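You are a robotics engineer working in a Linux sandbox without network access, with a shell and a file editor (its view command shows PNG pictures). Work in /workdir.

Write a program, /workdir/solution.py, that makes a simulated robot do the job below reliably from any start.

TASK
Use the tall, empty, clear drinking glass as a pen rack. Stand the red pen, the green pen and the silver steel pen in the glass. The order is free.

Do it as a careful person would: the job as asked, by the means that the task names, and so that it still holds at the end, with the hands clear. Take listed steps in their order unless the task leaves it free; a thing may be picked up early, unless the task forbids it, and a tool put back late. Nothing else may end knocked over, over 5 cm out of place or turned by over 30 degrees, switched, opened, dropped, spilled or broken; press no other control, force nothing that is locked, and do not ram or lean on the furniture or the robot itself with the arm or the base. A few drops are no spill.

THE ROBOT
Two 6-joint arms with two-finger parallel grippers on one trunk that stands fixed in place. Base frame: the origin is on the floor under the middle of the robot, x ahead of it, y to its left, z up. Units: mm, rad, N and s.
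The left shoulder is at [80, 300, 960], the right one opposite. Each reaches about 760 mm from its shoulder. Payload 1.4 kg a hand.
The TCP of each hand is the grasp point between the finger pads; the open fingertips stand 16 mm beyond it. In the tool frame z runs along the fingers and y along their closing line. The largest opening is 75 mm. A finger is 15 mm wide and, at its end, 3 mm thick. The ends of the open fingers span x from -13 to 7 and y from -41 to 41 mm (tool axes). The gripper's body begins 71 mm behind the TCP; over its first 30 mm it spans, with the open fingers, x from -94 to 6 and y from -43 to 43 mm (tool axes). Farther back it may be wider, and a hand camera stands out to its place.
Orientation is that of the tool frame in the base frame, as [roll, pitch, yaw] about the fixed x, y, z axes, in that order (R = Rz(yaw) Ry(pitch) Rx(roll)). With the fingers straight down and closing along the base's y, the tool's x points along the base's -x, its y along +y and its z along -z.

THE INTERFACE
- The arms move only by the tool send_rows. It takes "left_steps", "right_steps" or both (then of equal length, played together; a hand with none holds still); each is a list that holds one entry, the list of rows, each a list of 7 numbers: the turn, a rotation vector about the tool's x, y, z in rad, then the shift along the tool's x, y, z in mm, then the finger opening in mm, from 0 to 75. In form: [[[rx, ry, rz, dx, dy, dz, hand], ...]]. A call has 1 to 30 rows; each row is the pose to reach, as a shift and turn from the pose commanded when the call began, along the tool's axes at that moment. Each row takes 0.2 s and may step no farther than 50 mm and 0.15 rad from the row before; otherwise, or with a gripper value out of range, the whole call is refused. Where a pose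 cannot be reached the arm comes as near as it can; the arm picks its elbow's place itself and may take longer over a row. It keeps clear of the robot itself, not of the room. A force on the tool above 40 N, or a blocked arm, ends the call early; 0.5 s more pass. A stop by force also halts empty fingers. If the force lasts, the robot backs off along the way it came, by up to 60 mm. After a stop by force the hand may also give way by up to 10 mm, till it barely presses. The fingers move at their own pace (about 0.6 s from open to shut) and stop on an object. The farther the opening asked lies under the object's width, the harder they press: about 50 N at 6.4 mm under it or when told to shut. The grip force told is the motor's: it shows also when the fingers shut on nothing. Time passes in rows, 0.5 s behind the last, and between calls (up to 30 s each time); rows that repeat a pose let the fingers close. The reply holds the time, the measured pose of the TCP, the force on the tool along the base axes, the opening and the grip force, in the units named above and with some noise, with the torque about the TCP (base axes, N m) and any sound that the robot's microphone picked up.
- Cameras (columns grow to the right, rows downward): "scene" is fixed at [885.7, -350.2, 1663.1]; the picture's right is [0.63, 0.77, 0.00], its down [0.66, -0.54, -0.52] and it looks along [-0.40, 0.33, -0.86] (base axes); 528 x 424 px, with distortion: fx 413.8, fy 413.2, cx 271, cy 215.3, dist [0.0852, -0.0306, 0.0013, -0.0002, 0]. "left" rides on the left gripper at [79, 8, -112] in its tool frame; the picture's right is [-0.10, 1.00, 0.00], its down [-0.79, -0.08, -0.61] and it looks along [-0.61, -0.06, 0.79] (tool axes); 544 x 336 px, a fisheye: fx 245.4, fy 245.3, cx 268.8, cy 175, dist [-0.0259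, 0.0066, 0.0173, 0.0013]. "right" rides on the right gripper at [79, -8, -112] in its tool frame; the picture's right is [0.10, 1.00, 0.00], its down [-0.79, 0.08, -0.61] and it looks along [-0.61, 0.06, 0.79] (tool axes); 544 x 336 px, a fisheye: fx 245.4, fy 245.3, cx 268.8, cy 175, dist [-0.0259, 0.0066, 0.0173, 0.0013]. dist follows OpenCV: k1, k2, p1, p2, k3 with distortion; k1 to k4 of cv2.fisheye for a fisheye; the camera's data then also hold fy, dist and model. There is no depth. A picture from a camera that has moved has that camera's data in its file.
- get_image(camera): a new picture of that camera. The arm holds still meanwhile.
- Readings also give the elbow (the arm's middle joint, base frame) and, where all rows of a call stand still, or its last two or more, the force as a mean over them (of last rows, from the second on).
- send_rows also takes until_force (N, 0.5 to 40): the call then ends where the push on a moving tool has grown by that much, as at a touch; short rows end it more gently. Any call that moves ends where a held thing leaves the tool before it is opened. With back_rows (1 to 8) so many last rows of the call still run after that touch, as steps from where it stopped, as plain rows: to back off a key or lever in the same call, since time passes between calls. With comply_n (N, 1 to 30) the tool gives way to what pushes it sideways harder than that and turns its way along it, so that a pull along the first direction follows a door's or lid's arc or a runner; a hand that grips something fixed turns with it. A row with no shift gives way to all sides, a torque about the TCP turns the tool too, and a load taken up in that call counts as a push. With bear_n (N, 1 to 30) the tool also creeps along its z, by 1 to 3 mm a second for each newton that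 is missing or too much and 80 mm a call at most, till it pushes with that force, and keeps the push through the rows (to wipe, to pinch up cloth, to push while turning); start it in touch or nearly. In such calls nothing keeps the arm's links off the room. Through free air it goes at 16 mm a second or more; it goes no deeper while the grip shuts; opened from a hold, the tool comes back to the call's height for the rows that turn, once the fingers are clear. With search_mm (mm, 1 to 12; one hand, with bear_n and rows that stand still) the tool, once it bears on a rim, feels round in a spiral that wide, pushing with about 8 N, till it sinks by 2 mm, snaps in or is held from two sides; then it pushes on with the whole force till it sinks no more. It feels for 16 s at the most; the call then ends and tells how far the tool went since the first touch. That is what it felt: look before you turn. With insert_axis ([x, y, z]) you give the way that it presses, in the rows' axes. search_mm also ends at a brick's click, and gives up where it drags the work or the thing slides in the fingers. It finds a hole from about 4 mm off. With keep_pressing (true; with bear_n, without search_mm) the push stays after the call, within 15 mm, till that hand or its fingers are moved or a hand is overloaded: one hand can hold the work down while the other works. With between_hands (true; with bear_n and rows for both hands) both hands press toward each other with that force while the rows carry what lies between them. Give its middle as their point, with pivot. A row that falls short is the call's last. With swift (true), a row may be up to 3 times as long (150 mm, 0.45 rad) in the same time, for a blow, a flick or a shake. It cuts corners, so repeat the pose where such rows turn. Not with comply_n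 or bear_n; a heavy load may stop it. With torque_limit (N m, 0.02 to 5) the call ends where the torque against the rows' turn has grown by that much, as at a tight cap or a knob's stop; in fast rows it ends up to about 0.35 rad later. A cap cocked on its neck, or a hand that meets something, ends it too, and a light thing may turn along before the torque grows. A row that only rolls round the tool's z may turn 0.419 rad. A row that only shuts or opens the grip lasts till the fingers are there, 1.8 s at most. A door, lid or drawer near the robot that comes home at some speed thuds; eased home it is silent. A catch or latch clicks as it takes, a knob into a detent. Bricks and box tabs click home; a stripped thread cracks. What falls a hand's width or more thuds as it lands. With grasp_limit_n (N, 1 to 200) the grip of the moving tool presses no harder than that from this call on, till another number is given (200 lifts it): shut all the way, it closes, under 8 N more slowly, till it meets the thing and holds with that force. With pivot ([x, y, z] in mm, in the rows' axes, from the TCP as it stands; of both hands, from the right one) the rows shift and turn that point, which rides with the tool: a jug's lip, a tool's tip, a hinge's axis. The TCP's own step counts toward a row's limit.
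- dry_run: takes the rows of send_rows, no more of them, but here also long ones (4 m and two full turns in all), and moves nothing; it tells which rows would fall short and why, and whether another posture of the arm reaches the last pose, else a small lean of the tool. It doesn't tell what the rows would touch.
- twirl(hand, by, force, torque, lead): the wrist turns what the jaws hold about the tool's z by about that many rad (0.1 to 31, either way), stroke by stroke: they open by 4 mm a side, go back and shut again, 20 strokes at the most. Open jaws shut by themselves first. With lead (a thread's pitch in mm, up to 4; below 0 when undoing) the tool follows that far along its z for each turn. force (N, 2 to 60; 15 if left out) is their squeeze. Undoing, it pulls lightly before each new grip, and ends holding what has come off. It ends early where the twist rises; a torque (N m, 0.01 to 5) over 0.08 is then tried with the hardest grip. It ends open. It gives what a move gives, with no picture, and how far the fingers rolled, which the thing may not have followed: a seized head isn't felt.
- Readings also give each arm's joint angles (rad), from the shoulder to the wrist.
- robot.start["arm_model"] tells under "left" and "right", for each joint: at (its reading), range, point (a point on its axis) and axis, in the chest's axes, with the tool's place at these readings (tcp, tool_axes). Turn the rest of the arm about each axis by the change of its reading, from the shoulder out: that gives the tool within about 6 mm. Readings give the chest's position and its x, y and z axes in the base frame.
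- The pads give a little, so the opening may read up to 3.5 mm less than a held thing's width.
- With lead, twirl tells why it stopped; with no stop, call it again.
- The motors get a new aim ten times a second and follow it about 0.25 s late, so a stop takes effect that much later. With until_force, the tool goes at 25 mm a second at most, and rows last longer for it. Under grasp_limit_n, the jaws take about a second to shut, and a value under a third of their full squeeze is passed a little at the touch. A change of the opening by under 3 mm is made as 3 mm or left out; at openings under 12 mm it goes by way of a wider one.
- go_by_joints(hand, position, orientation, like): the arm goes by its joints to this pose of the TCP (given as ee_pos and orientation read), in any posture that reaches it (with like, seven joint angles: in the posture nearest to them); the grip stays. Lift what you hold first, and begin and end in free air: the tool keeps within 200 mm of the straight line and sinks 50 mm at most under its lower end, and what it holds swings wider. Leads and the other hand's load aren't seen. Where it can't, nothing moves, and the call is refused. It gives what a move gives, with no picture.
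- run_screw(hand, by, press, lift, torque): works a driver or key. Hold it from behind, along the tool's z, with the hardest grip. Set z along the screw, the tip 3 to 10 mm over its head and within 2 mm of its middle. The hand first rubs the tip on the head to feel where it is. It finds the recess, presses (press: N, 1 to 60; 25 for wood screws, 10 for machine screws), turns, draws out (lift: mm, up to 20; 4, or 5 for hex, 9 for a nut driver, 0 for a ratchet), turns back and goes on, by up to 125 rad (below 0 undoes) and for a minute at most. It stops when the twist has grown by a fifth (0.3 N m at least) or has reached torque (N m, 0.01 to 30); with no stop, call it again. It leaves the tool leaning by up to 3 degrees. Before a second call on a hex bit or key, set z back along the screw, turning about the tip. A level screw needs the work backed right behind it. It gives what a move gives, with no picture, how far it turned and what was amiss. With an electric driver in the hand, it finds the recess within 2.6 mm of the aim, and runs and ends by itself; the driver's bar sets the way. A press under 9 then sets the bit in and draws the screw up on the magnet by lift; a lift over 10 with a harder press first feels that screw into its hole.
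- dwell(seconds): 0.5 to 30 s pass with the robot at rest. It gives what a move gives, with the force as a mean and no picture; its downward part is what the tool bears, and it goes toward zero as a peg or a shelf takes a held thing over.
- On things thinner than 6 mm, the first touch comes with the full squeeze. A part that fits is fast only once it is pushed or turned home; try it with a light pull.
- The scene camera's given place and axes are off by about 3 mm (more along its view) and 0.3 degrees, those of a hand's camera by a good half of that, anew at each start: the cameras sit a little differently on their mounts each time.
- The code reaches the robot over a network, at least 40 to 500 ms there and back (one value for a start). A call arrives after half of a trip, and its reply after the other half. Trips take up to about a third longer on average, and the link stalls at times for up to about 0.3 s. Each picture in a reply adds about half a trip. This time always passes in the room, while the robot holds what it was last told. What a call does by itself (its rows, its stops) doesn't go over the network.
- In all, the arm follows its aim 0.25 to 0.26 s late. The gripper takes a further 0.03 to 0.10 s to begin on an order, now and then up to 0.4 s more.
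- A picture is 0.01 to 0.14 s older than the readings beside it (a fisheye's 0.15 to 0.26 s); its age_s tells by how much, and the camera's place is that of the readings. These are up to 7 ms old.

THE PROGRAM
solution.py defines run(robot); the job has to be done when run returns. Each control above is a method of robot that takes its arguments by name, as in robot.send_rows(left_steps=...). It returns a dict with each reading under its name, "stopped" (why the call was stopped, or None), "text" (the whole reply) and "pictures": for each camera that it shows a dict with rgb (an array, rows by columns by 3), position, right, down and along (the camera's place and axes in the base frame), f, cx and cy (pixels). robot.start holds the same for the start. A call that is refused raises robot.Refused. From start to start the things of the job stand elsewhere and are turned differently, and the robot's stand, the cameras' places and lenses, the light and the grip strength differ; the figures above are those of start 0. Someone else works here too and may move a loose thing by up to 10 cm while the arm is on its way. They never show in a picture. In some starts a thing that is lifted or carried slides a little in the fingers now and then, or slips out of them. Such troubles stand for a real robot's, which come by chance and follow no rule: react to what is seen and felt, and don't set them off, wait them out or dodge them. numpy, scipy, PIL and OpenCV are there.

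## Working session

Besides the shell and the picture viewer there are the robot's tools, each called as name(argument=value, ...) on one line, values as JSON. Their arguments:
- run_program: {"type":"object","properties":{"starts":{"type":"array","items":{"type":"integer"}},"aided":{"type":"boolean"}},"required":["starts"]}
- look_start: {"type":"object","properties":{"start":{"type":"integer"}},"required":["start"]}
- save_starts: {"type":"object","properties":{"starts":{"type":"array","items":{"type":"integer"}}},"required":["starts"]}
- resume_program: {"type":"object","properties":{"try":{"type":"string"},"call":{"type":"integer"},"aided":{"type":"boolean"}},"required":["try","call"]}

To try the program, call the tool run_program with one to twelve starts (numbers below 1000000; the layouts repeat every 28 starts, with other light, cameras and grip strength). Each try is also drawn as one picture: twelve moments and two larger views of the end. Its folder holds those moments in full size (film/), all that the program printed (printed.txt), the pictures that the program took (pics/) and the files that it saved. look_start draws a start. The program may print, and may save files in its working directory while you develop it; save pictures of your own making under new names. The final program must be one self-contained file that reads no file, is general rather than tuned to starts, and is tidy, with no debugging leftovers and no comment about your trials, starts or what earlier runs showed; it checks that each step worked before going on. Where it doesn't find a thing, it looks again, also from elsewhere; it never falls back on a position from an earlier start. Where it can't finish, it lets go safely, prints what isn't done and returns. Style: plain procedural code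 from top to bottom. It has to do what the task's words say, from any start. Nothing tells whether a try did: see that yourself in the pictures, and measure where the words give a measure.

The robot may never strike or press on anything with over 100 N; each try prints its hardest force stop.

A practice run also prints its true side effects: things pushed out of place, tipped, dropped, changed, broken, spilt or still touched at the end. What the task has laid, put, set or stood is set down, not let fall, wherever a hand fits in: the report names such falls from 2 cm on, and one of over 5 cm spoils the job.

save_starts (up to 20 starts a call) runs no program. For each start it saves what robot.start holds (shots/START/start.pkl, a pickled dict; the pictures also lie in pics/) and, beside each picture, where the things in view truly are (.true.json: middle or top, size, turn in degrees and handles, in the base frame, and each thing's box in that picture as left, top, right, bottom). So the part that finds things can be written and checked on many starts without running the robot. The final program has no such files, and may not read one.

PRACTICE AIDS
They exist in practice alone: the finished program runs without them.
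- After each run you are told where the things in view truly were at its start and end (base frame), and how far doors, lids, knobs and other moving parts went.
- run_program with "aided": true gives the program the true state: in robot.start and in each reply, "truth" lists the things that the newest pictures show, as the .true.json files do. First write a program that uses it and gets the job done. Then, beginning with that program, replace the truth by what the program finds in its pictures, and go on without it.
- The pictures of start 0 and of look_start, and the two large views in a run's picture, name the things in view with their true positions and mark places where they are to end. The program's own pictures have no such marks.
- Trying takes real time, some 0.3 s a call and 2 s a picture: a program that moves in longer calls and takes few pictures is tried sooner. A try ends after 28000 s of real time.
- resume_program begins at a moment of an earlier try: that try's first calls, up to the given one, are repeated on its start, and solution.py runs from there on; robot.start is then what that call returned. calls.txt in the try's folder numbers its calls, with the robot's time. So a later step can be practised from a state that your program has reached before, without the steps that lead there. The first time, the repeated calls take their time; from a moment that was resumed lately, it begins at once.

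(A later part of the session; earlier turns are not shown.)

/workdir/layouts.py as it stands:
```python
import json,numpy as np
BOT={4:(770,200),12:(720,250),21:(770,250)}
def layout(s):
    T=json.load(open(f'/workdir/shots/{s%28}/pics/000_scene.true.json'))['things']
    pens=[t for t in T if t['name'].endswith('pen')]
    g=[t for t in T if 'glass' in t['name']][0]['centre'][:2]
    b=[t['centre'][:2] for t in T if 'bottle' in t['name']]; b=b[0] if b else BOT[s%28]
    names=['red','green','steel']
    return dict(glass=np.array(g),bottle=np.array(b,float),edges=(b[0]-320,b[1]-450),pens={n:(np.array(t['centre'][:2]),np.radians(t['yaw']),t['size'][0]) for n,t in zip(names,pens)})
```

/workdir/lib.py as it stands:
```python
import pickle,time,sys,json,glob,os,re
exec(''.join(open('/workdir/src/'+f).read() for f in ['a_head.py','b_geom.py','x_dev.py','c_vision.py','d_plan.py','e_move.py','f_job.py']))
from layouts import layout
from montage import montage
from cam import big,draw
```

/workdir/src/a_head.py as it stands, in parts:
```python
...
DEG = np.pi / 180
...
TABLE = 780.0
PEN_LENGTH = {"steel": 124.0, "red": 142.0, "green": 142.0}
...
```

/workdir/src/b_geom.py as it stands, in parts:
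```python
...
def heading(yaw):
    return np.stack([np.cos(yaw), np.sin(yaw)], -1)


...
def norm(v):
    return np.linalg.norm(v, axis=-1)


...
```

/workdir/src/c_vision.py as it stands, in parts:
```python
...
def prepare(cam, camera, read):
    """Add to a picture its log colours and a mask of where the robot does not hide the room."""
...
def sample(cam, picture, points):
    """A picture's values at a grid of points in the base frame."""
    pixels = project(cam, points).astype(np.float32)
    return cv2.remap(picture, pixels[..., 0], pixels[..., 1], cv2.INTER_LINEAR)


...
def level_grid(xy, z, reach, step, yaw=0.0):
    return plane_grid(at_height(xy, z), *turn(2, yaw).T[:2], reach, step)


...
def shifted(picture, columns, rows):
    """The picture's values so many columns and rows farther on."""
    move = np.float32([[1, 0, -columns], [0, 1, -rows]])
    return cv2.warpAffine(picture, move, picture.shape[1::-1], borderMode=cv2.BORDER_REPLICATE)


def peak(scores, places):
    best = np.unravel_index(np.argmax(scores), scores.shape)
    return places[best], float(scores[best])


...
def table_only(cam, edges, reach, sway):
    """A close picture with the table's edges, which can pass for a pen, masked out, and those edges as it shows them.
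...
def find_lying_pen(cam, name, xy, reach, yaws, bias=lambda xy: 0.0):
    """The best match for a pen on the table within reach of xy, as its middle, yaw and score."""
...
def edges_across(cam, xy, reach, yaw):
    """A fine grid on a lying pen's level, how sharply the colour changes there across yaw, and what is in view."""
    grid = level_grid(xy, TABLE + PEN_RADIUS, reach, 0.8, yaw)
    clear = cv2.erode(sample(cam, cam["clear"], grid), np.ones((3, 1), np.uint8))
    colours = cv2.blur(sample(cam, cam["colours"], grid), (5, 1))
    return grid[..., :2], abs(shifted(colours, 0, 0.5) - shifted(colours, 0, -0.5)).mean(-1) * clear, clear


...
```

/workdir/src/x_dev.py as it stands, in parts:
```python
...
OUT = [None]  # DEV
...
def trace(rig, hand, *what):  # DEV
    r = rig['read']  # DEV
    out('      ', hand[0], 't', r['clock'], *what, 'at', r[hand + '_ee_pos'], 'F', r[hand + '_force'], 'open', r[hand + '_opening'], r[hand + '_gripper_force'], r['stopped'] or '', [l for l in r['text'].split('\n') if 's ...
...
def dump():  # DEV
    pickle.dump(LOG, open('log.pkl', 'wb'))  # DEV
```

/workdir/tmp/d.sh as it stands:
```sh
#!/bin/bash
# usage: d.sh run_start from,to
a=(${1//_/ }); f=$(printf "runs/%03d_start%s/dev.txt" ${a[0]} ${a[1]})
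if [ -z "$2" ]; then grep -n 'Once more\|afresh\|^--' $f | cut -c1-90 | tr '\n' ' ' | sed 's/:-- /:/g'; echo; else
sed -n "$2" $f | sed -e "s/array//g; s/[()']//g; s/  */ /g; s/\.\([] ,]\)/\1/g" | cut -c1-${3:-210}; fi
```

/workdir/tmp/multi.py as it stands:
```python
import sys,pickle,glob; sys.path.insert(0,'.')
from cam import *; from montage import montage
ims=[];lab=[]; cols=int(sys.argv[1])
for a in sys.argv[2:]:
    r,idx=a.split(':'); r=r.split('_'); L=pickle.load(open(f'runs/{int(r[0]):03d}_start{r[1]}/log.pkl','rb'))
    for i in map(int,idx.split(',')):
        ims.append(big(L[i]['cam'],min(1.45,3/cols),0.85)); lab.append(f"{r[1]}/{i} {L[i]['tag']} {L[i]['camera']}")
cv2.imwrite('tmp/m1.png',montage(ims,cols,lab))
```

View /workdir/tmp/m1.png

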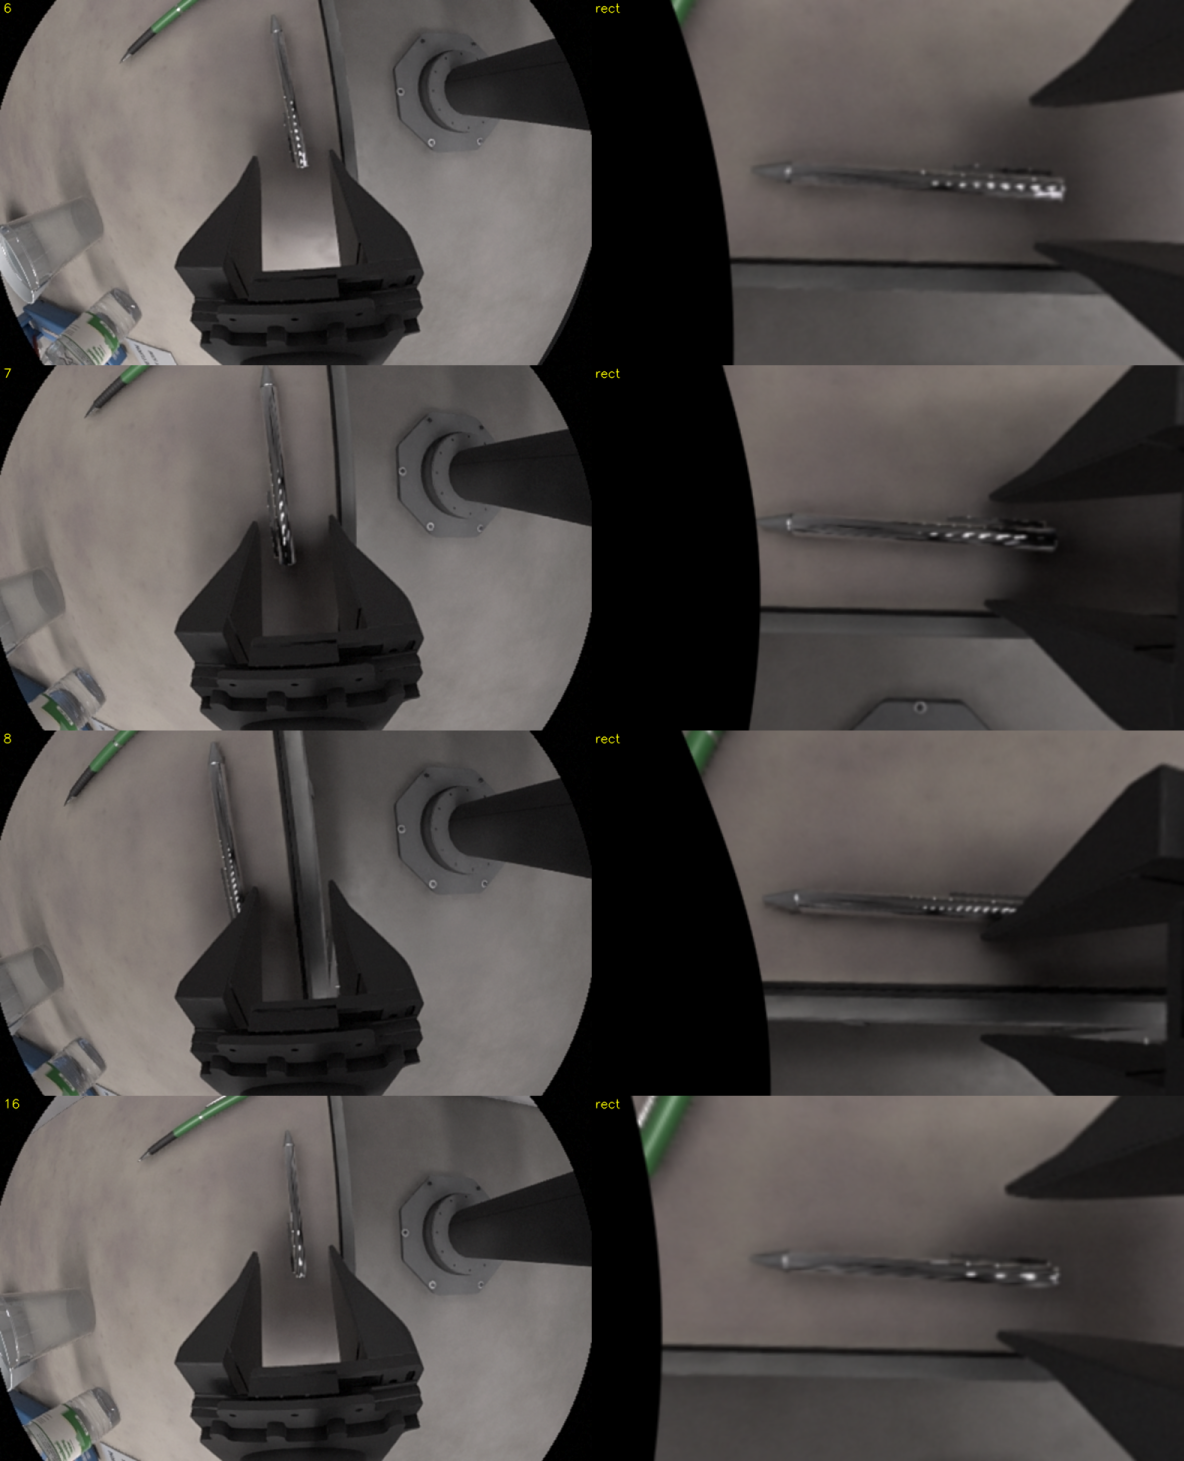

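```bash
cd /workdir && export OMP_NUM_THREADS=1 && tmp/d.sh 19_21 '66,67p;83,84p;102,103p;120,121p;176,177p' 190; cat > tmp/v21.py <<'E'
import sys; sys.path.insert(0,'.')
from lib import *
OUT[0]=sys.stdout
L=pickle.load(open('runs/019_start21/log.pkl','rb'))
for i in (6,7,16):
    cam=prepare(L[i]['cam'],'left',L[i]['read']); print(cam['position'],L[i]['world']['corner'])
    grid = level_grid(np.array([460.,cam['position'][1]]), TABLE, (45,260), 1.5, 0.03)
    grey = sample(cam, cam["colours"], grid).mean(-1)
    clear = cv2.erode(sample(cam, cam["clear"], grid), np.ones((5, 5), np.uint8)) > 0
    slope = np.sort(np.where(clear, abs(shifted(grey, 1, 0) - shifted(grey, -1, 0)), np.inf), 0)
    length = clear.sum(0)
    print(grid[...,0].mean(0).round()[::2]); print(slope[length // 3, np.arange(len(length))].round(2)); print(length[::4])
E
python3 tmp/v21.py; cat tmp/hovertest.py
```

```text
 bottle [766 250] 0.88 [ 456 -194]
 glass [771.5 114 ] 0.85
 edge 13.5 0.92 0.5
 edge nan 0.0 81.0
 edge nan 0.0 -2.5
 edge nan 0.0 87.0
 edge 3.0 1.03 0.5
 edge nan 0.0 87.0
 edge 14.99 1.01 1.5
 edge nan 0.0 81.0
[482.   42.7 975.8] [ 456. -194.]
[415. 418. 421. 424. 427. 430. 433. 436. 439. 442. 445. 448. 451. 454. 457. 460. 463. 466. 469. 472. 475. 478. 481. 484. 487. 490. 493. 496. 499. 502. 505.]
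[0.   0.01 0.01 0.01 0.01 0.01 0.   0.01 0.01 0.   0.01 0.   0.01 0.   0.01 0.01 0.01 0.01 0.01 0.01 0.03 0.1  0.07 0.06 0.04 0.04 0.17 0.76 0.12 0.94 0.46 0.01 0.01 0.01 0.01 0.02 0.01 0.01 0.01
 0.01 0.01 0.02 0.03 0.01 0.01 0.02 0.02 0.01 0.02 0.02 0.02 0.01 0.01 0.02 0.02 0.01 0.01 0.01 0.01 0.02 0.01]
[106 102  97  92  87  81  77  71  70  71  75 128 129 130 131 130]
[484.3  36.5 924.4] [ 456. -194.]
[415. 418. 421. 424. 427. 430. 433. 436. 439. 442. 445. 448. 451. 454. 457. 460. 463. 466. 469. 472. 475. 478. 481. 484. 487. 490. 493. 496. 499. 502. 505.]
[0.01 0.01 0.01 0.01 0.01 0.01 0.01 0.01 0.01 0.01 0.01 0.01 0.01 0.01 0.01 0.01 0.01 0.01 0.01 0.01 0.01 0.01 0.   0.01 0.01 0.01 0.08 0.06 0.05 0.09 0.06 0.58 0.73 0.65 0.94 0.07 0.01 0.04 0.04
 0.04 0.03 0.02 0.01 0.01 0.01 0.02 0.03 0.04 0.06 0.08 0.08 0.07 0.08 0.1  0.09 0.09 0.08 0.07 0.05 0.03 0.02]
[91 84 79 74 70 65 61 56 52 51 52 93 93 94 94 81]
[485.   64.2 978.6] [ 456. -194.]
[415. 418. 421. 424. 427. 430. 433. 436. 439. 442. 445. 448. 451. 454. 457. 460. 463. 466. 469. 472. 475. 478. 481. 484. 487. 490. 493. 496. 499. 502. 505.]
[0.   0.01 0.01 0.01 0.01 0.01 0.01 0.   0.01 0.01 0.   0.   0.   0.   0.01 0.01 0.01 0.01 0.01 0.02 0.02 0.01 0.1  0.17 0.05 0.04 0.04 0.08 0.57 0.48 0.61 0.82 0.09 0.01 0.   0.01 0.02 0.01 0.01
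 0.01 0.   0.01 0.01 0.02 0.01 0.02 0.01 0.02 0.02 0.01 0.01 0.02 0.02 0.01 0.01 0.01 0.01 0.02 0.01 0.02 0.01]
[113 108 104  99  94  89  84  79  78  77  81 132 132 133 133 133]
import sys; sys.path.insert(0,'.')
from lib import *
import lib; lib.note=lambda *a:None
from numpy import array, inf, nan
from multiprocessing import Pool
def one(d):
    R=[]
    if not os.path.exists(d+'/log.pkl'): return R
    L=pickle.load(open(d+'/log.pkl','rb'))
    for l in open(d+'/dev.txt'):
        l=l.strip()
        if l.startswith("{'name'"): g=eval(l)
        m=re.match(r'pic (\d+)',l)
        if not m: continue
        e=L[int(m.group(1))]
        if not e['tag'].startswith('hover'): continue
        name=e['tag'].split()[1]; w=e['world']; pen=w['lying'][name]
        cam,_=table_only(prepare(e['cam'],e['camera'],e['read']),[(w["corner"] - 10, yaw) for yaw in (0, np.pi / 2)], 30, 9 * DEG)
        T=[t for t in e['truth'] or [] if t['name'].endswith('pen') and t['centre'][2]<790 and t['name'].startswith('steel')==(name=='steel')]
        T=min(T,key=lambda t:norm(np.array(t['centre'][:2])-pen['xy'])) if T else None
        res=[]
        for flip in (0,np.pi):
            s=find_lying_pen(cam,name,pen['xy'],60,pen['yaw']+flip+np.arange(-15,16,5)*DEG); s['yaw']-=flip
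            lib.TRACE_MATCH=-9
            c=look_closely(cam,g,s)
            res.append((s['score'],c['score'],s['xy']-pen['xy'],c['xy']-pen['xy']))
        R.append(dict(d=d[5:],i=int(m.group(1)),name=name,lean=g['lean']/DEG,res=res,true=None if T is None else np.array(T['centre'][:2])-pen['xy'],sight=unit(at_height(pen['xy'],TABLE)-cam['position'])[:2]))
    return R
D=sorted(sum([glob.glob(f'runs/{int(r):03d}_*') for r in sys.argv[1].split(',')],[]))
with Pool(2) as p: R=sum(p.map(one,D),[])
pickle.dump(R,open('tmp/hover.pkl','wb'))
for r in R:
    a,b=r['res']
    if b[0]>a[0]-0.03 or a[1]<0.8 or norm(a[2])>40 or a[0]<0.45: print(r['d'],r['i'],r['name'],round(r['lean']),'true',r['true'],*['| %.2f %.2f %s %s'%(x[0],x[1],x[2].round(),x[3].round()) for x in r['res']])
print(len(R))
```

```bash
cd /workdir && export OMP_NUM_THREADS=1 && ls runs | sed 's/_.*//' | sort | uniq -c | tr '\n' ' '; cat > tmp/tracetest.py <<'E'
import sys; sys.path.insert(0,'.')
from lib import *
import lib; lib.note=lambda *a:None
from multiprocessing import Pool
def trace2(cam,name,pen,th):
    best = {"score": -np.inf}
    for swing in np.arange(-16, 17) * DEG:
        grid, sharpness, clear = edges_across(cam, pen["xy"], (PEN_LENGTH[name] / 2 - 10, 36), pen["yaw"] + swing)
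        med=np.median(sharpness[clear>0]) if clear.any() else 0
        edge = cv2.dilate(np.tanh((sharpness / (th[0]+th[1]*med))**2), np.ones((5, 1), np.uint8))
        both = np.minimum(shifted(edge, 0, 5.5), shifted(edge, 0, -5.5))
        both = cv2.GaussianBlur(both, (1, 7), 1.5)
        scores = both.sum(1) / np.maximum(clear.sum(1), 60) - 0.5 * swing**2
        xy, score = peak(scores - 0.1 * np.linspace(-1, 1, len(grid))**2, grid.mean(1))
        if score > best["score"]:
            best = {"xy": xy, "yaw": pen["yaw"] + swing, "score": score,'med':med}
    return best
TH=[(0.05,0),(0.035,0),(0.02,2),(0.015,3),(0.01,4)]
def one(d):
    R=[]
    if not os.path.exists(d+'/log.pkl'): return R
    L=pickle.load(open(d+'/log.pkl','rb'))
    for i,e in enumerate(L):
        if not e['tag'].startswith('hover'): continue
        name=e['tag'].split()[1]; w=e['world']; pen=w['lying'][name]
        cam,_=table_only(prepare(e['cam'],e['camera'],e['read']),[(w["corner"] - 10, yaw) for yaw in (0, np.pi / 2)], 30, 9 * DEG)
        T=[t for t in e['truth'] or [] if t['name'].endswith('pen') and t['centre'][2]<790 and t['name'].startswith('steel')==(name=='steel')]
        T=min(T,key=lambda t:norm(np.array(t['centre'][:2])-pen['xy'])) if T else None
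        s=find_lying_pen(cam,name,pen['xy'],60,pen['yaw']+np.arange(-15,16,5)*DEG)
        res=[trace2(cam,name,s,th) for th in TH]
        # a false place: 60 mm to the side, turned
        f=[[trace2(cam,name,{'xy':s['xy']+k*55*heading(s['yaw']+np.pi/2),'yaw':s['yaw']},th)['score'] for th in TH] for k in (-1,1)]
        R.append(dict(d=d[5:],i=i,name=name,match=s['score'],sc=[r['score'] for r in res],med=res[0]['med'],off=999 if T is None else norm(np.array(T['centre'][:2])-s['xy']),f=np.max(f,0),shift=[norm(r['xy']-res[0]['xy']) for r in res]))
    return R
D=sorted(sum([glob.glob(f'runs/{int(r):03d}_*') for r in sys.argv[1].split(',')],[]))
with Pool(2) as p: R=sum(p.map(one,D),[])
pickle.dump(R,open('tmp/trace.pkl','wb'))
good=[r for r in R if r['off']<45]; bad=[r for r in R if r['off']>=45]
print(len(good),len(bad))
print('good pct',np.percentile([r['sc'] for r in good],[0,1,5,25],axis=0))
print('false side',np.percentile([r['f'] for r in good],[50,75,90,95],axis=0))
print('med',np.percentile([r['med'] for r in R],[0,10,50,90,100])*1000)
for r in sorted(good,key=lambda r:r['sc'][0])[:8]: print('G',r['d'],r['i'],r['name'],round(r['match'],2),np.round(r['sc'],2),round(r['med'],4),round(r['off']))
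for r in bad: print('B',r['d'],r['i'],r['name'],round(r['match'],2),np.round(r['sc'],2),round(r['med'],4),round(r['off']))
E
time python3 tmp/tracetest.py 14,17,18,19
```

```text
      1 003       1 004       1 005       1 010       8 011      12 012      12 013      12 014       1 015       1 016      12 017      12 018      12 019 279 19
good pct [[0.49 0.52 0.54 0.54 0.55]
 [0.71 0.72 0.73 0.73 0.73]
 [0.82 0.9  0.88 0.86 0.84]
 [0.92 0.96 0.95 0.95 0.94]]
false side [[0.02 0.05 0.12 0.13 0.16]
 [0.05 0.12 0.19 0.21 0.24]
 [0.13 0.24 0.29 0.31 0.34]
 [0.21 0.3  0.37 0.37 0.39]]
med [ 2.2   5.08  8.11 11.25 17.5 ]
G 019_start165 16 red 0.27 [0.49 0.52 0.54 0.54 0.55] 0.0033 39
G 019_start31 15 red 0.54 [0.65 0.67 0.67 0.67 0.67] 0.0052 18
G 019_start21 69 steel 0.57 [0.7  0.82 0.81 0.79 0.77] 0.0077 12
G 017_start165 24 red 0.71 [0.71 0.72 0.73 0.73 0.73] 0.0058 36
G 017_start165 48 red 0.7 [0.71 0.72 0.73 0.73 0.72] 0.0058 37
G 019_start21 16 steel 0.6 [0.75 0.83 0.81 0.79 0.77] 0.0092 12
G 019_start21 12 steel 0.53 [0.76 0.84 0.8  0.77 0.73] 0.0114 7
G 019_start21 6 steel 0.58 [0.78 0.87 0.85 0.83 0.81] 0.0088 16
B 014_start154 16 red 0.61 [0.98 0.99 0.99 0.99 0.99] 0.0048 60
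B 014_start155 5 steel 0.14 [0.1  0.21 0.19 0.16 0.13] 0.0087 121
B 014_start163 16 steel 0.23 [0.08 0.1  0.12 0.12 0.13] 0.0036 999
B 017_start165 20 red 0.58 [0.62 0.65 0.66 0.65 0.65] 0.006 48
B 017_start165 28 red 0.58 [0.63 0.66 0.67 0.67 0.67] 0.0059 48
B 017_start165 50 red 0.65 [0.71 0.73 0.73 0.73 0.73] 0.0063 45
B 017_start167 18 red 0.61 [0.94 0.98 0.98 0.97 0.96] 0.0088 87
B 017_start167 39 red 0.6 [0.96 0.99 0.98 0.97 0.96] 0.0095 73
B 017_start167 41 red 0.62 [0.97 0.99 0.98 0.97 0.96] 0.0114 45
B 017_start167 43 red 0.63 [0.82 0.91 0.88 0.85 0.81] 0.0105 66
B 018_start165 16 red 0.58 [0.63 0.66 0.67 0.67 0.66] 0.0057 48
B 018_start168 17 red 0.66 [0.75 0.77 0.77 0.77 0.77] 0.0065 53
B 018_start48 6 steel 0.34 [0.35 0.44 0.47 0.45 0.44] 0.0061 78
B 018_start48 41 red 0.63 [0.89 0.97 0.95 0.92 0.89] 0.0101 61
B 018_start53 3 steel 0.36 [0.85 0.9  0.89 0.89 0.88] 0.0079 63
B 019_start116 18 steel 0.17 [0.22 0.25 0.27 0.28 0.29] 0.0022 999
B 019_start116 27 steel 0.27 [0.18 0.22 0.24 0.25 0.25] 0.0043 999
B 019_start48 1 steel 0.68 [1. 1. 1. 1. 1.] 0.008 53
B 019_start53 3 steel 0.29 [0.12 0.23 0.25 0.23 0.22] 0.0064 172
real	3m15.941s
user	6m18.306s
sys	0m1.901s
```

```bash
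cd /workdir && tmp/d.sh 19_21 '785p;824,944p' 170 | grep -v " l t .* [0-9] \[.*XX" | cut -c1-170
```

```text
 {name: steel, hand: left, flip: 0.0, skew: 0.0, lean: 0.35, roll: 0.0, ahead: 103.0, fetch: False, cost: 57.6}
-- lifted
 pic 84 scene pen, [754, 112, 857], 13, 83 drink, [775, 114, 838], 13, 0 pen, [768, 111, 852], -134, 68 steel, [465, 59, 824], -96, 153
 glass 0.8 [0 0] 0.8
-- above steel
 [-0.9 -0.43] 12.62 47.55
 l t 856.5 30 [186.6 22.2 258.4] [ 2.2 -0.2 0.6] at [663.6, 131.9, 1092.6] F [3.0, -0.5, -0.6] open 12.4 50.1 
 l t 858.7 8 [ 75.1 -27.4 -38.3] [-2.2 -0.6 15.2] at [734.3, 104.1, 1068.9] F [-12.0, 5.2, -3.4] open 12.4 50.0 
 l t 860.9 2 [ 2.1 0.1 -15.3] [ 1 -0.4 5.1] at [737.5, 104.3, 1058.8] F [-9.0, 4.6, -1.0] open 12.4 50.3 
 pic 85 scene pen, [754, 112, 857], 13, 83 drink, [775, 114, 838], 13, 0 pen, [768, 111, 852], -134, 68 steel, [743, 104, 1044], 14, 74
 glass 0.81 [0 0] 0.81
 pic 86 right pen, [754, 112, 857], 13, 83 drink, [775, 114, 838], 13, 0 pen, [768, 111, 852], -134, 68 steel, [743, 104, 1044], 14, 74
 held [0.47 0.59] [ -7.5 0 -28.5] [ 6.34 -2.27 1.18]
 lean 0.47
 centre [-6.65 -0.21 61.65] 7.46
 l t 864.0 6 [ 13.5 -2 -60.2] [-0.9 1.1 -4.3] at [750.1, 103.4, 994.3] F [2.0, -1.1, 0.4] open 12.4 50.5 
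 pic 87 scene pen, [754, 112, 857], 13, 83 drink, [775, 114, 838], 13, 0 pen, [768, 111, 852], -134, 68 steel, [750, 102, 975], 26, 80
 glass 0.69 [0 0] 0.69
 pic 88 right pen, [754, 112, 857], 13, 83 drink, [775, 114, 838], 13, 0 pen, [768, 111, 852], -134, 68 steel, [750, 102, 975], 26, 80
 held [0.63 0.66] [-4.5 1.5 -4.5] [-1.27 2.65 -0.05]
 lean -2.38
 centre [-7.25 -0.04 -1.61] 2.51
 l t 867.6 3 [7.3 0 1.6] [ 0.1 -1.6 -0.9] at [757.5, 101.5, 994.6] F [2.3, -0.7, 1.0] open 12.4 50.1 
 pic 89 right pen, [754, 112, 857], 13, 83 drink, [775, 114, 838], 13, 0 pen, [768, 111, 852], -134, 68 steel, [755, 101, 976], 26, 80
 held [0.73] [0 0 1.5] [ 1.87 -2.06 0.11]
 lean -1.21
 centre [ 0.67 -1.5 -0.95] 2.24
-- bottom steel
 l t 870.8 3 [ 0 -0 -20] [0.3 0 0.4] at [757.9, 101.5, 976.4] F [-14.2, 5.3, -1.0] open 12.4 50.3 
 l t 871.8 2 [ 0.9 1.8 -20 ] [ 0.5 -1.1 3.7] at [759.3, 102.2, 960.1] F [-1.8, -0.8, 2.7] open 12.4 49.6 
 l t 873.0 2 [ 1.3 2.1 -20 ] [ 0.1 1.2 -1.5] at [760.7, 105.5, 938.6] F [8.8, -4.0, 1.0] open 12.4 49.9 
 l t 874.0 2 [ 2.7 0.7 -20 ] [ 1 -1.2 2.6] at [764.4, 105.0, 921.2] F [-2.6, 0.8, 1.4] open 12.4 50.3 
 l t 875.1 2 [ 1.1 1.7 -13.7] [-0.5 -0.7 2.4] at [765.0, 106.0, 909.9] F [0.0, 0.1, 1.2] open 12.4 50.6 
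 l t 876.0 1 [ 0.7 1.3 -6 ] [ 1 -1.3 4.2] at [766.7, 106.0, 908.1] F [-8.2, 3.0, 2.7] open 12.4 50.2 
 l t 876.8 1 [-0.9 1.6 -6 ] [ 2.3 -0.2 6.1] at [768.1, 107.4, 908.2] F [-1.5, 0.6, 2.4] open 12.4 49.8 
 l t 877.9 2 [ 0 -0 12] [ 0.4 0 -11.8] at [768.5, 107.4, 908.4] F [-2.7, 0.6, -0.2] open 12.4 50.4 
 height 42.75 12.62
Once more: the steel pen is held up in the glass
 l t 878.9 2 [-0 0 20] [ -2.1 0.8 -19.3] at [766.4, 108.2, 909.1] F [9.5, -3.6, -3.0] open 12.4 50.3 
 l t 882.2 13 [-20.4 7 136.7] [ 0.1 0.1 -5.3] at [746.1, 115.3, 1040.5] F [8.7, -3.3, -0.6] open 12.4 49.5 
 l t 884.6 3 [-3.4 0.7 4.2] [-0.2 0.7 4.2] at [742.6, 117.0, 1048.5] F [-3.6, 0.1, -2.5] open 12.4 50.5 
-- lifted
 pic 90 scene pen, [751, 113, 858], 33, 90 drink, [775, 114, 838], 13, 0 pen, [762, 113, 853], -122, 65 steel, [740, 117, 1027], 28, 81
 glass 0.8 [0 0] 0.8
-- above steel
 [-0.9 -0.43] 12.62 47.55
 l t 886.9 6 [ -6.1 -12.3 5.2] [-1.4 2.8 0.6] at [735.1, 107.5, 1054.3] F [-3.5, 1.7, -1.3] open 12.4 49.7 
 l t 888.0 SWING [-0.3 0.1 -2.5] at [734.8, 107.6, 1051.8] F [-8.0, 3.3, -2.6] open 12.4 50.3 
 l t 890.0 1 [ 1.7 -2.8 1.6] [0.3 1.1 8.4] at [736.8, 105.8, 1062.1] F [-6.1, 2.5, -1.9] open 12.4 50.0 
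 pic 91 scene pen, [751, 113, 858], 33, 90 drink, [775, 114, 838], 13, 0 pen, [762, 113, 853], -122, 65 steel, [742, 105, 1047], 13, 74
 glass 0.8 [0 0] 0.8
 pic 92 right pen, [751, 113, 858], 33, 90 drink, [775, 114, 838], 13, 0 pen, [762, 113, 853], -122, 65 steel, [742, 105, 1047], 13, 74
 held [0.43 0.65] [ -6 -1.5 -33 ] [7.35 0.63 1.68]
 lean 1.3
 centre [-6.77 1.64 69.73] 8.19
 l t 893.1 6 [ 14.1 -1.4 -67.7] [-0.3 -3.4 9.2] at [750.6, 101.0, 1003.6] F [-12.7, 4.6, -1.3] open 12.4 50.4 
 l t 895.1 1 [ 0.2 3.4 -4.6] [ 1.2 -1.2 2.6] at [752.1, 103.2, 1001.6] F [-3.2, 0.8, 1.4] open 12.4 49.9 
 pic 93 right pen, [751, 113, 858], 33, 90 drink, [775, 114, 838], 13, 0 pen, [762, 113, 853], -122, 65 steel, [753, 99, 984], 15, 77
 held [0.69] [-1.5 1.5 4.5] [-0.97 0.99 -0.17]
 lean 0.57
 centre [ 2.57 -2.23 2.73] 2.99
-- bottom steel
 l t 897.0 3 [ -1.8 1.6 -20 ] [-0.2 0.1 2.8] at [750.1, 104.9, 984.4] F [-2.0, 0.3, 0.9] open 12.4 50.6 
 l t 899.2 2 [ 0 -0 -20] [-0.7 0.3 -3.6] at [749.4, 105.3, 960.6] F [5.2, -2.2, 1.6] open 12.4 50.1 
 l t 900.2 2 [ 5.2 -0.6 -20 ] [-1.4 0.1 -1.7] at [753.2, 104.8, 938.9] F [-11.1, 2.8, 0.8] open 12.4 50.1 
 l t 901.3 2 [ 6.1 -0.8 -20 ] [ 0.5 1.1 -4.3] at [759.8, 105.1, 914.6] F [-9.1, 3.6, 1.7] open 12.4 49.6 
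 l t 902.1 1 [ 3.6 -1.4 -6 ] [ 0.6 -0.4 3.4] at [764.0, 103.3, 912.0] F [-6.5, 1.8, 1.8] open 12.4 50.2 
 l t 903.0 1 [ 0 -0 -6] [ 2.7 -0.7 5 ] at [766.7, 102.6, 911.0] F [-7.7, 1.8, 1.0] open 12.4 50.3 
 l t 903.8 1 [-2 0.8 -6 ] [ 0.9 -1 6.7] at [765.6, 102.4, 911.7] F [-1.3, -0.3, 2.0] open 12.4 49.8 
 l t 904.9 2 [ 0 -0 12] [ -0.3 0.3 -12.9] at [765.3, 102.7, 910.8] F [1.4, 0.1, -0.2] open 12.4 50.2 
 height 43.01 12.62
Once more: the steel pen is held up in the glass
 l t 906.0 2 [-0 -0 20] [ -2 1.1 -19.6] at [763.3, 103.8, 911.2] F [-6.4, 2.7, -2.0] open 12.4 49.7 
 l t 909.2 13 [-19.2 6.4 135.7] [1.4 1 3.6] at [745.5, 111.2, 1050.5] F [7.2, -2.5, 0.5] open 12.4 50.0 
-- lifted
 pic 94 scene pen, [750, 113, 858], 37, 89 drink, [775, 114, 838], 13, 0 pen, [762, 113, 853], -122, 65 steel, [741, 110, 1028], 18, 79
 glass 0.81 [0 0] 0.81
-- above steel
 [-0.9 -0.43] 12.62 47.55
 l t 912.8 6 [-9 -6.5 3.4] [-3.9 1.5 3 ] at [732.6, 106.2, 1056.7] F [-1.9, 0.7, -0.8] open 12.4 50.3 
 l t 913.9 SWING [-0.3 -0.2 -2.4] at [732.3, 106.0, 1054.3] F [-8.5, 3.0, -3.5] open 12.4 50.0 
 l t 915.9 1 [ 4.2 -1.3 -0.9] [-0.5 0.3 12.6] at [736.0, 105.0, 1066.3] F [-8.0, 2.8, -1.9] open 12.4 49.5 
 l t 916.8 1 [ 0.5 -0.3 -6.3] [0.9 0 6.5] at [737.4, 104.7, 1066.5] F [4.9, -1.0, 2.8] open 12.4 50.1 
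 l t 917.6 1 [-0.9 -0 -6.4] [ 0.2 0 -1.1] at [736.7, 104.7, 1059.0] F [1.5, 0.7, 1.2] open 12.4 49.8 
 pic 95 scene pen, [750, 113, 858], 37, 89 drink, [775, 114, 838], 13, 0 pen, [762, 113, 853], -122, 65 steel, [743, 104, 1045], 12, 73
 glass 0.8 [0 0] 0.8
 pic 96 right pen, [750, 113, 858], 37, 89 drink, [775, 114, 838], 13, 0 pen, [762, 113, 853], -122, 65 steel, [743, 103, 1045], 12, 73
 held [0.42 0.51] [ -6 1.5 -30 ] [ 6.19 -2.33 1.27]
 lean 0.93
 centre [-5.11 -2.26 63.82] 8.44
 l t 920.8 6 [ 12.6 -0.4 -61.9] [-0.7 -1.5 0.3] at [748.6, 102.8, 997.4] F [-8.8, 4.4, -2.1] open 12.4 50.3 
 pic 97 right pen, [750, 113, 858], 37, 89 drink, [775, 114, 838], 13, 0 pen, [762, 113, 853], -122, 65 steel, [751, 102, 980], 23, 78
 held [0.73] [ 1.5 -1.5 -1.5] [-0.98 0.99 -0.17]
 lean 0.85
 centre [0.97 0.06 2.55] 1.82
-- bottom steel
 l t 923.6 2 [ -0 0 -20] [0.2 0.2 5.4] at [748.8, 103.0, 982.9] F [1.7, -0.7, 2.7] open 12.4 50.0 
 l t 924.6 2 [ 0 -0 -20] [ 0.8 -0.3 -3.6] at [749.6, 102.7, 959.3] F [-3.0, 1.0, 1.2] open 12.4 50.2 
 l t 925.9 2 [ 0.8 3.5 -20 ] [ 0.4 -1.8 0.2] at [750.8, 104.4, 939.5] F [7.6, -2.0, 0.7] open 12.4 50.3 
 l t 926.9 2 [ 1 4.6 -20 ] [1.1 0.4 3.8] at [752.9, 109.4, 923.3] F [-6.3, 1.6, 3.7] open 12.4 50.3 
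 l t 927.9 2 [ -0 2.9 -17.9] [1.9 0.7 5 ] at [754.8, 113.0, 910.4] F [-7.0, 2.1, 3.1] open 12.4 49.7 
 l t 928.8 1 [-2 0.7 -6 ] [0.3 0.1 3.2] at [753.1, 113.8, 907.6] F [2.8, -1.1, 1.8] open 12.4 50.6 
 l t 929.6 1 [ 0 0 -6] [ 0 -0.1 0.2] at [753.1, 113.7, 901.8] F [-3.4, 1.6, 2.5] open 12.4 50.6 
 l t 930.5 1 [-0.7 1.3 -6 ] [ 0.2 -1.2 5.6] at [752.6, 113.8, 901.4] F [0.8, -0.3, 3.0] open 12.4 49.3 
 l t 931.4 1 [-1 1.4 -6 ] [ 1.7 -1.3 5.7] at [753.3, 113.9, 901.1] F [2.1, -0.7, 2.7] open 12.4 50.0 
 l t 932.4 2 [-0 0 12] [ 0.3 0.1 -12.2] at [753.6, 114.0, 900.9] F [-1.4, 0.0, 1.3] open 12.4 50.0 
 height 38.07 12.62
Once more: the steel pen is held up in the glass
 l t 933.5 2 [ 0 -0 20] [ -2 1.2 -18.5] at [751.6, 115.2, 902.4] F [2.3, 0.1, -2.2] open 12.4 49.8 
 l t 937.7 18 [ -0.2 -0.4 150.4] [ 2.7 0.1 -28.3] at [754.1, 114.9, 1024.5] F [7.5, -2.3, -0.8] open 12.4 50.7 
 l t 938.9 SWING [ 0.3 -0.4 9.3] at [754.4, 114.5, 1033.8] F [10.3, -2.8, 0.6] open 12.4 49.9 
 l t 941.1 2 [-12.2 3.3 14.6] [-1.1 0.4 21 ] at [741.1, 118.3, 1069.8] F [-3.1, 0.8, -2.0] open 12.4 50.0 
-- lifted
 pic 98 scene pen, [757, 101, 855], 101, 110 drink, [768, 112, 838], 8, 0 pen, [767, 105, 853], -87, 66 steel, [714, 129, 1003], 33, 81
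 glass 0.8 [-6 -1.5] 0.8
-- above steel
 [-0.9 -0.43] 12.62 47.55
 l t 943.8 5 [ -4.6 -13.6 -16.1] [ -5.1 3.4 -12.9] at [731.4, 108.1, 1040.8] F [-14.0, 5.5, -5.1] open 12.4 50.0 stopped in row 5 left hand: the arm was blocked; the comm
 l t 945.1 SWING [ 0.2 -1.2 2.7] at [731.6, 106.9, 1043.5] F [-9.2, 3.3, -2.5] open 12.4 49.7 
 l t 946.3 SWING [1.3 0.3 6.9] at [732.9, 107.2, 1050.4] F [-5.1, 1.8, -2.8] open 12.4 50.0 
Once more: the left hand was stopped: stopped in row 5 left hand: the arm was blocked; the commanded pose is now the measured one
Starting afresh: the steel pen does not go into the glass
```

```bash
cd /workdir && export OMP_NUM_THREADS=1 && tmp/d.sh 19_21 '793,823p' 170 | grep -v "^ l t"; tmp/d.sh 19_21 '816,823p' 170; python3 tmp/multi.py 2 19_21:83,87,88,98
```

```text
-- hover steel
 pic 82 left pen, [754, 112, 857], 13, 83 drink, [775, 114, 838], 13, 0 pen, [768, 111, 852], -134, 68 steel, [476, 58, 784], -95, 147
 edge 10.5 1.03 1.5
 edge nan 0.0 81.0
 hover {xy: [474.5, 61.5], yaw: 4.66, score: 0.54} [ -1 -34.5]
 close {xy: [475.92, 59.37], yaw: 4.63, score: 0.87} [ 1.42 -2.13] -2.0 2.0
 hover {xy: [474.5, 64 ], yaw: 7.8, score: 0.54} [ -1 -32]
 close {xy: [475.87, 59.52], yaw: 4.63, score: 0.88} [ 1.37 -4.48] -2.0 4.4
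-- touch steel
 pic 83 left pen, [754, 112, 857], 13, 83 drink, [775, 114, 838], 13, 0 pen, [768, 111, 852], -134, 68 steel, [476, 58, 784], -95, 147
 edge nan 0.0 -1.5
 edge nan 0.0 87.0
 close {xy: [481.76, 59.5 ], yaw: 4.64, score: 0.85} [ 6.24 -2.44] 1.0 2.0
 miss 1.33 4.54 1.0 True 4.21
-- shut steel
 close {xy: [481.76, 59.5 ], yaw: 4.64, score: 0.85} [ 6.24 -2.44] 1.0 2.0
 miss 1.33 4.54 1.0 True 4.21
-- shut steel
 l t 843.0 2 [-0 0 -0] [-5.1 0.6 -0.6] at [475.3, 107.6, 793.3] F [-2.8, 2.6, 6.4] open 26.4 0.8 
 l t 844.3 2 [-0 0 0] [-3 0.3 -0.3] at [472.3, 107.9, 793.0] F [-0.7, 3.2, 8.5] open 16.4 1.2 
 l t 845.5 2 [ 0 0 -0] [ 6.4 -2.4 -0.7] at [478.7, 105.5, 792.3] F [-1.5, 2.0, 5.5] open 12.4 50.2 
 l t 846.6 2 [ 0 0 20] [ -1.4 0.7 -19.9] at [477.3, 106.2, 792.4] F [-4.6, 1.1, -0.8] open 12.4 50.1 
 l t 848.1 4 [ 1.7 4.4 44.9] [-3.8 -0.2 -3.7] at [475.2, 110.4, 833.6] F [-1.9, 0.6, -3.9] open 12.4 50.0 
```

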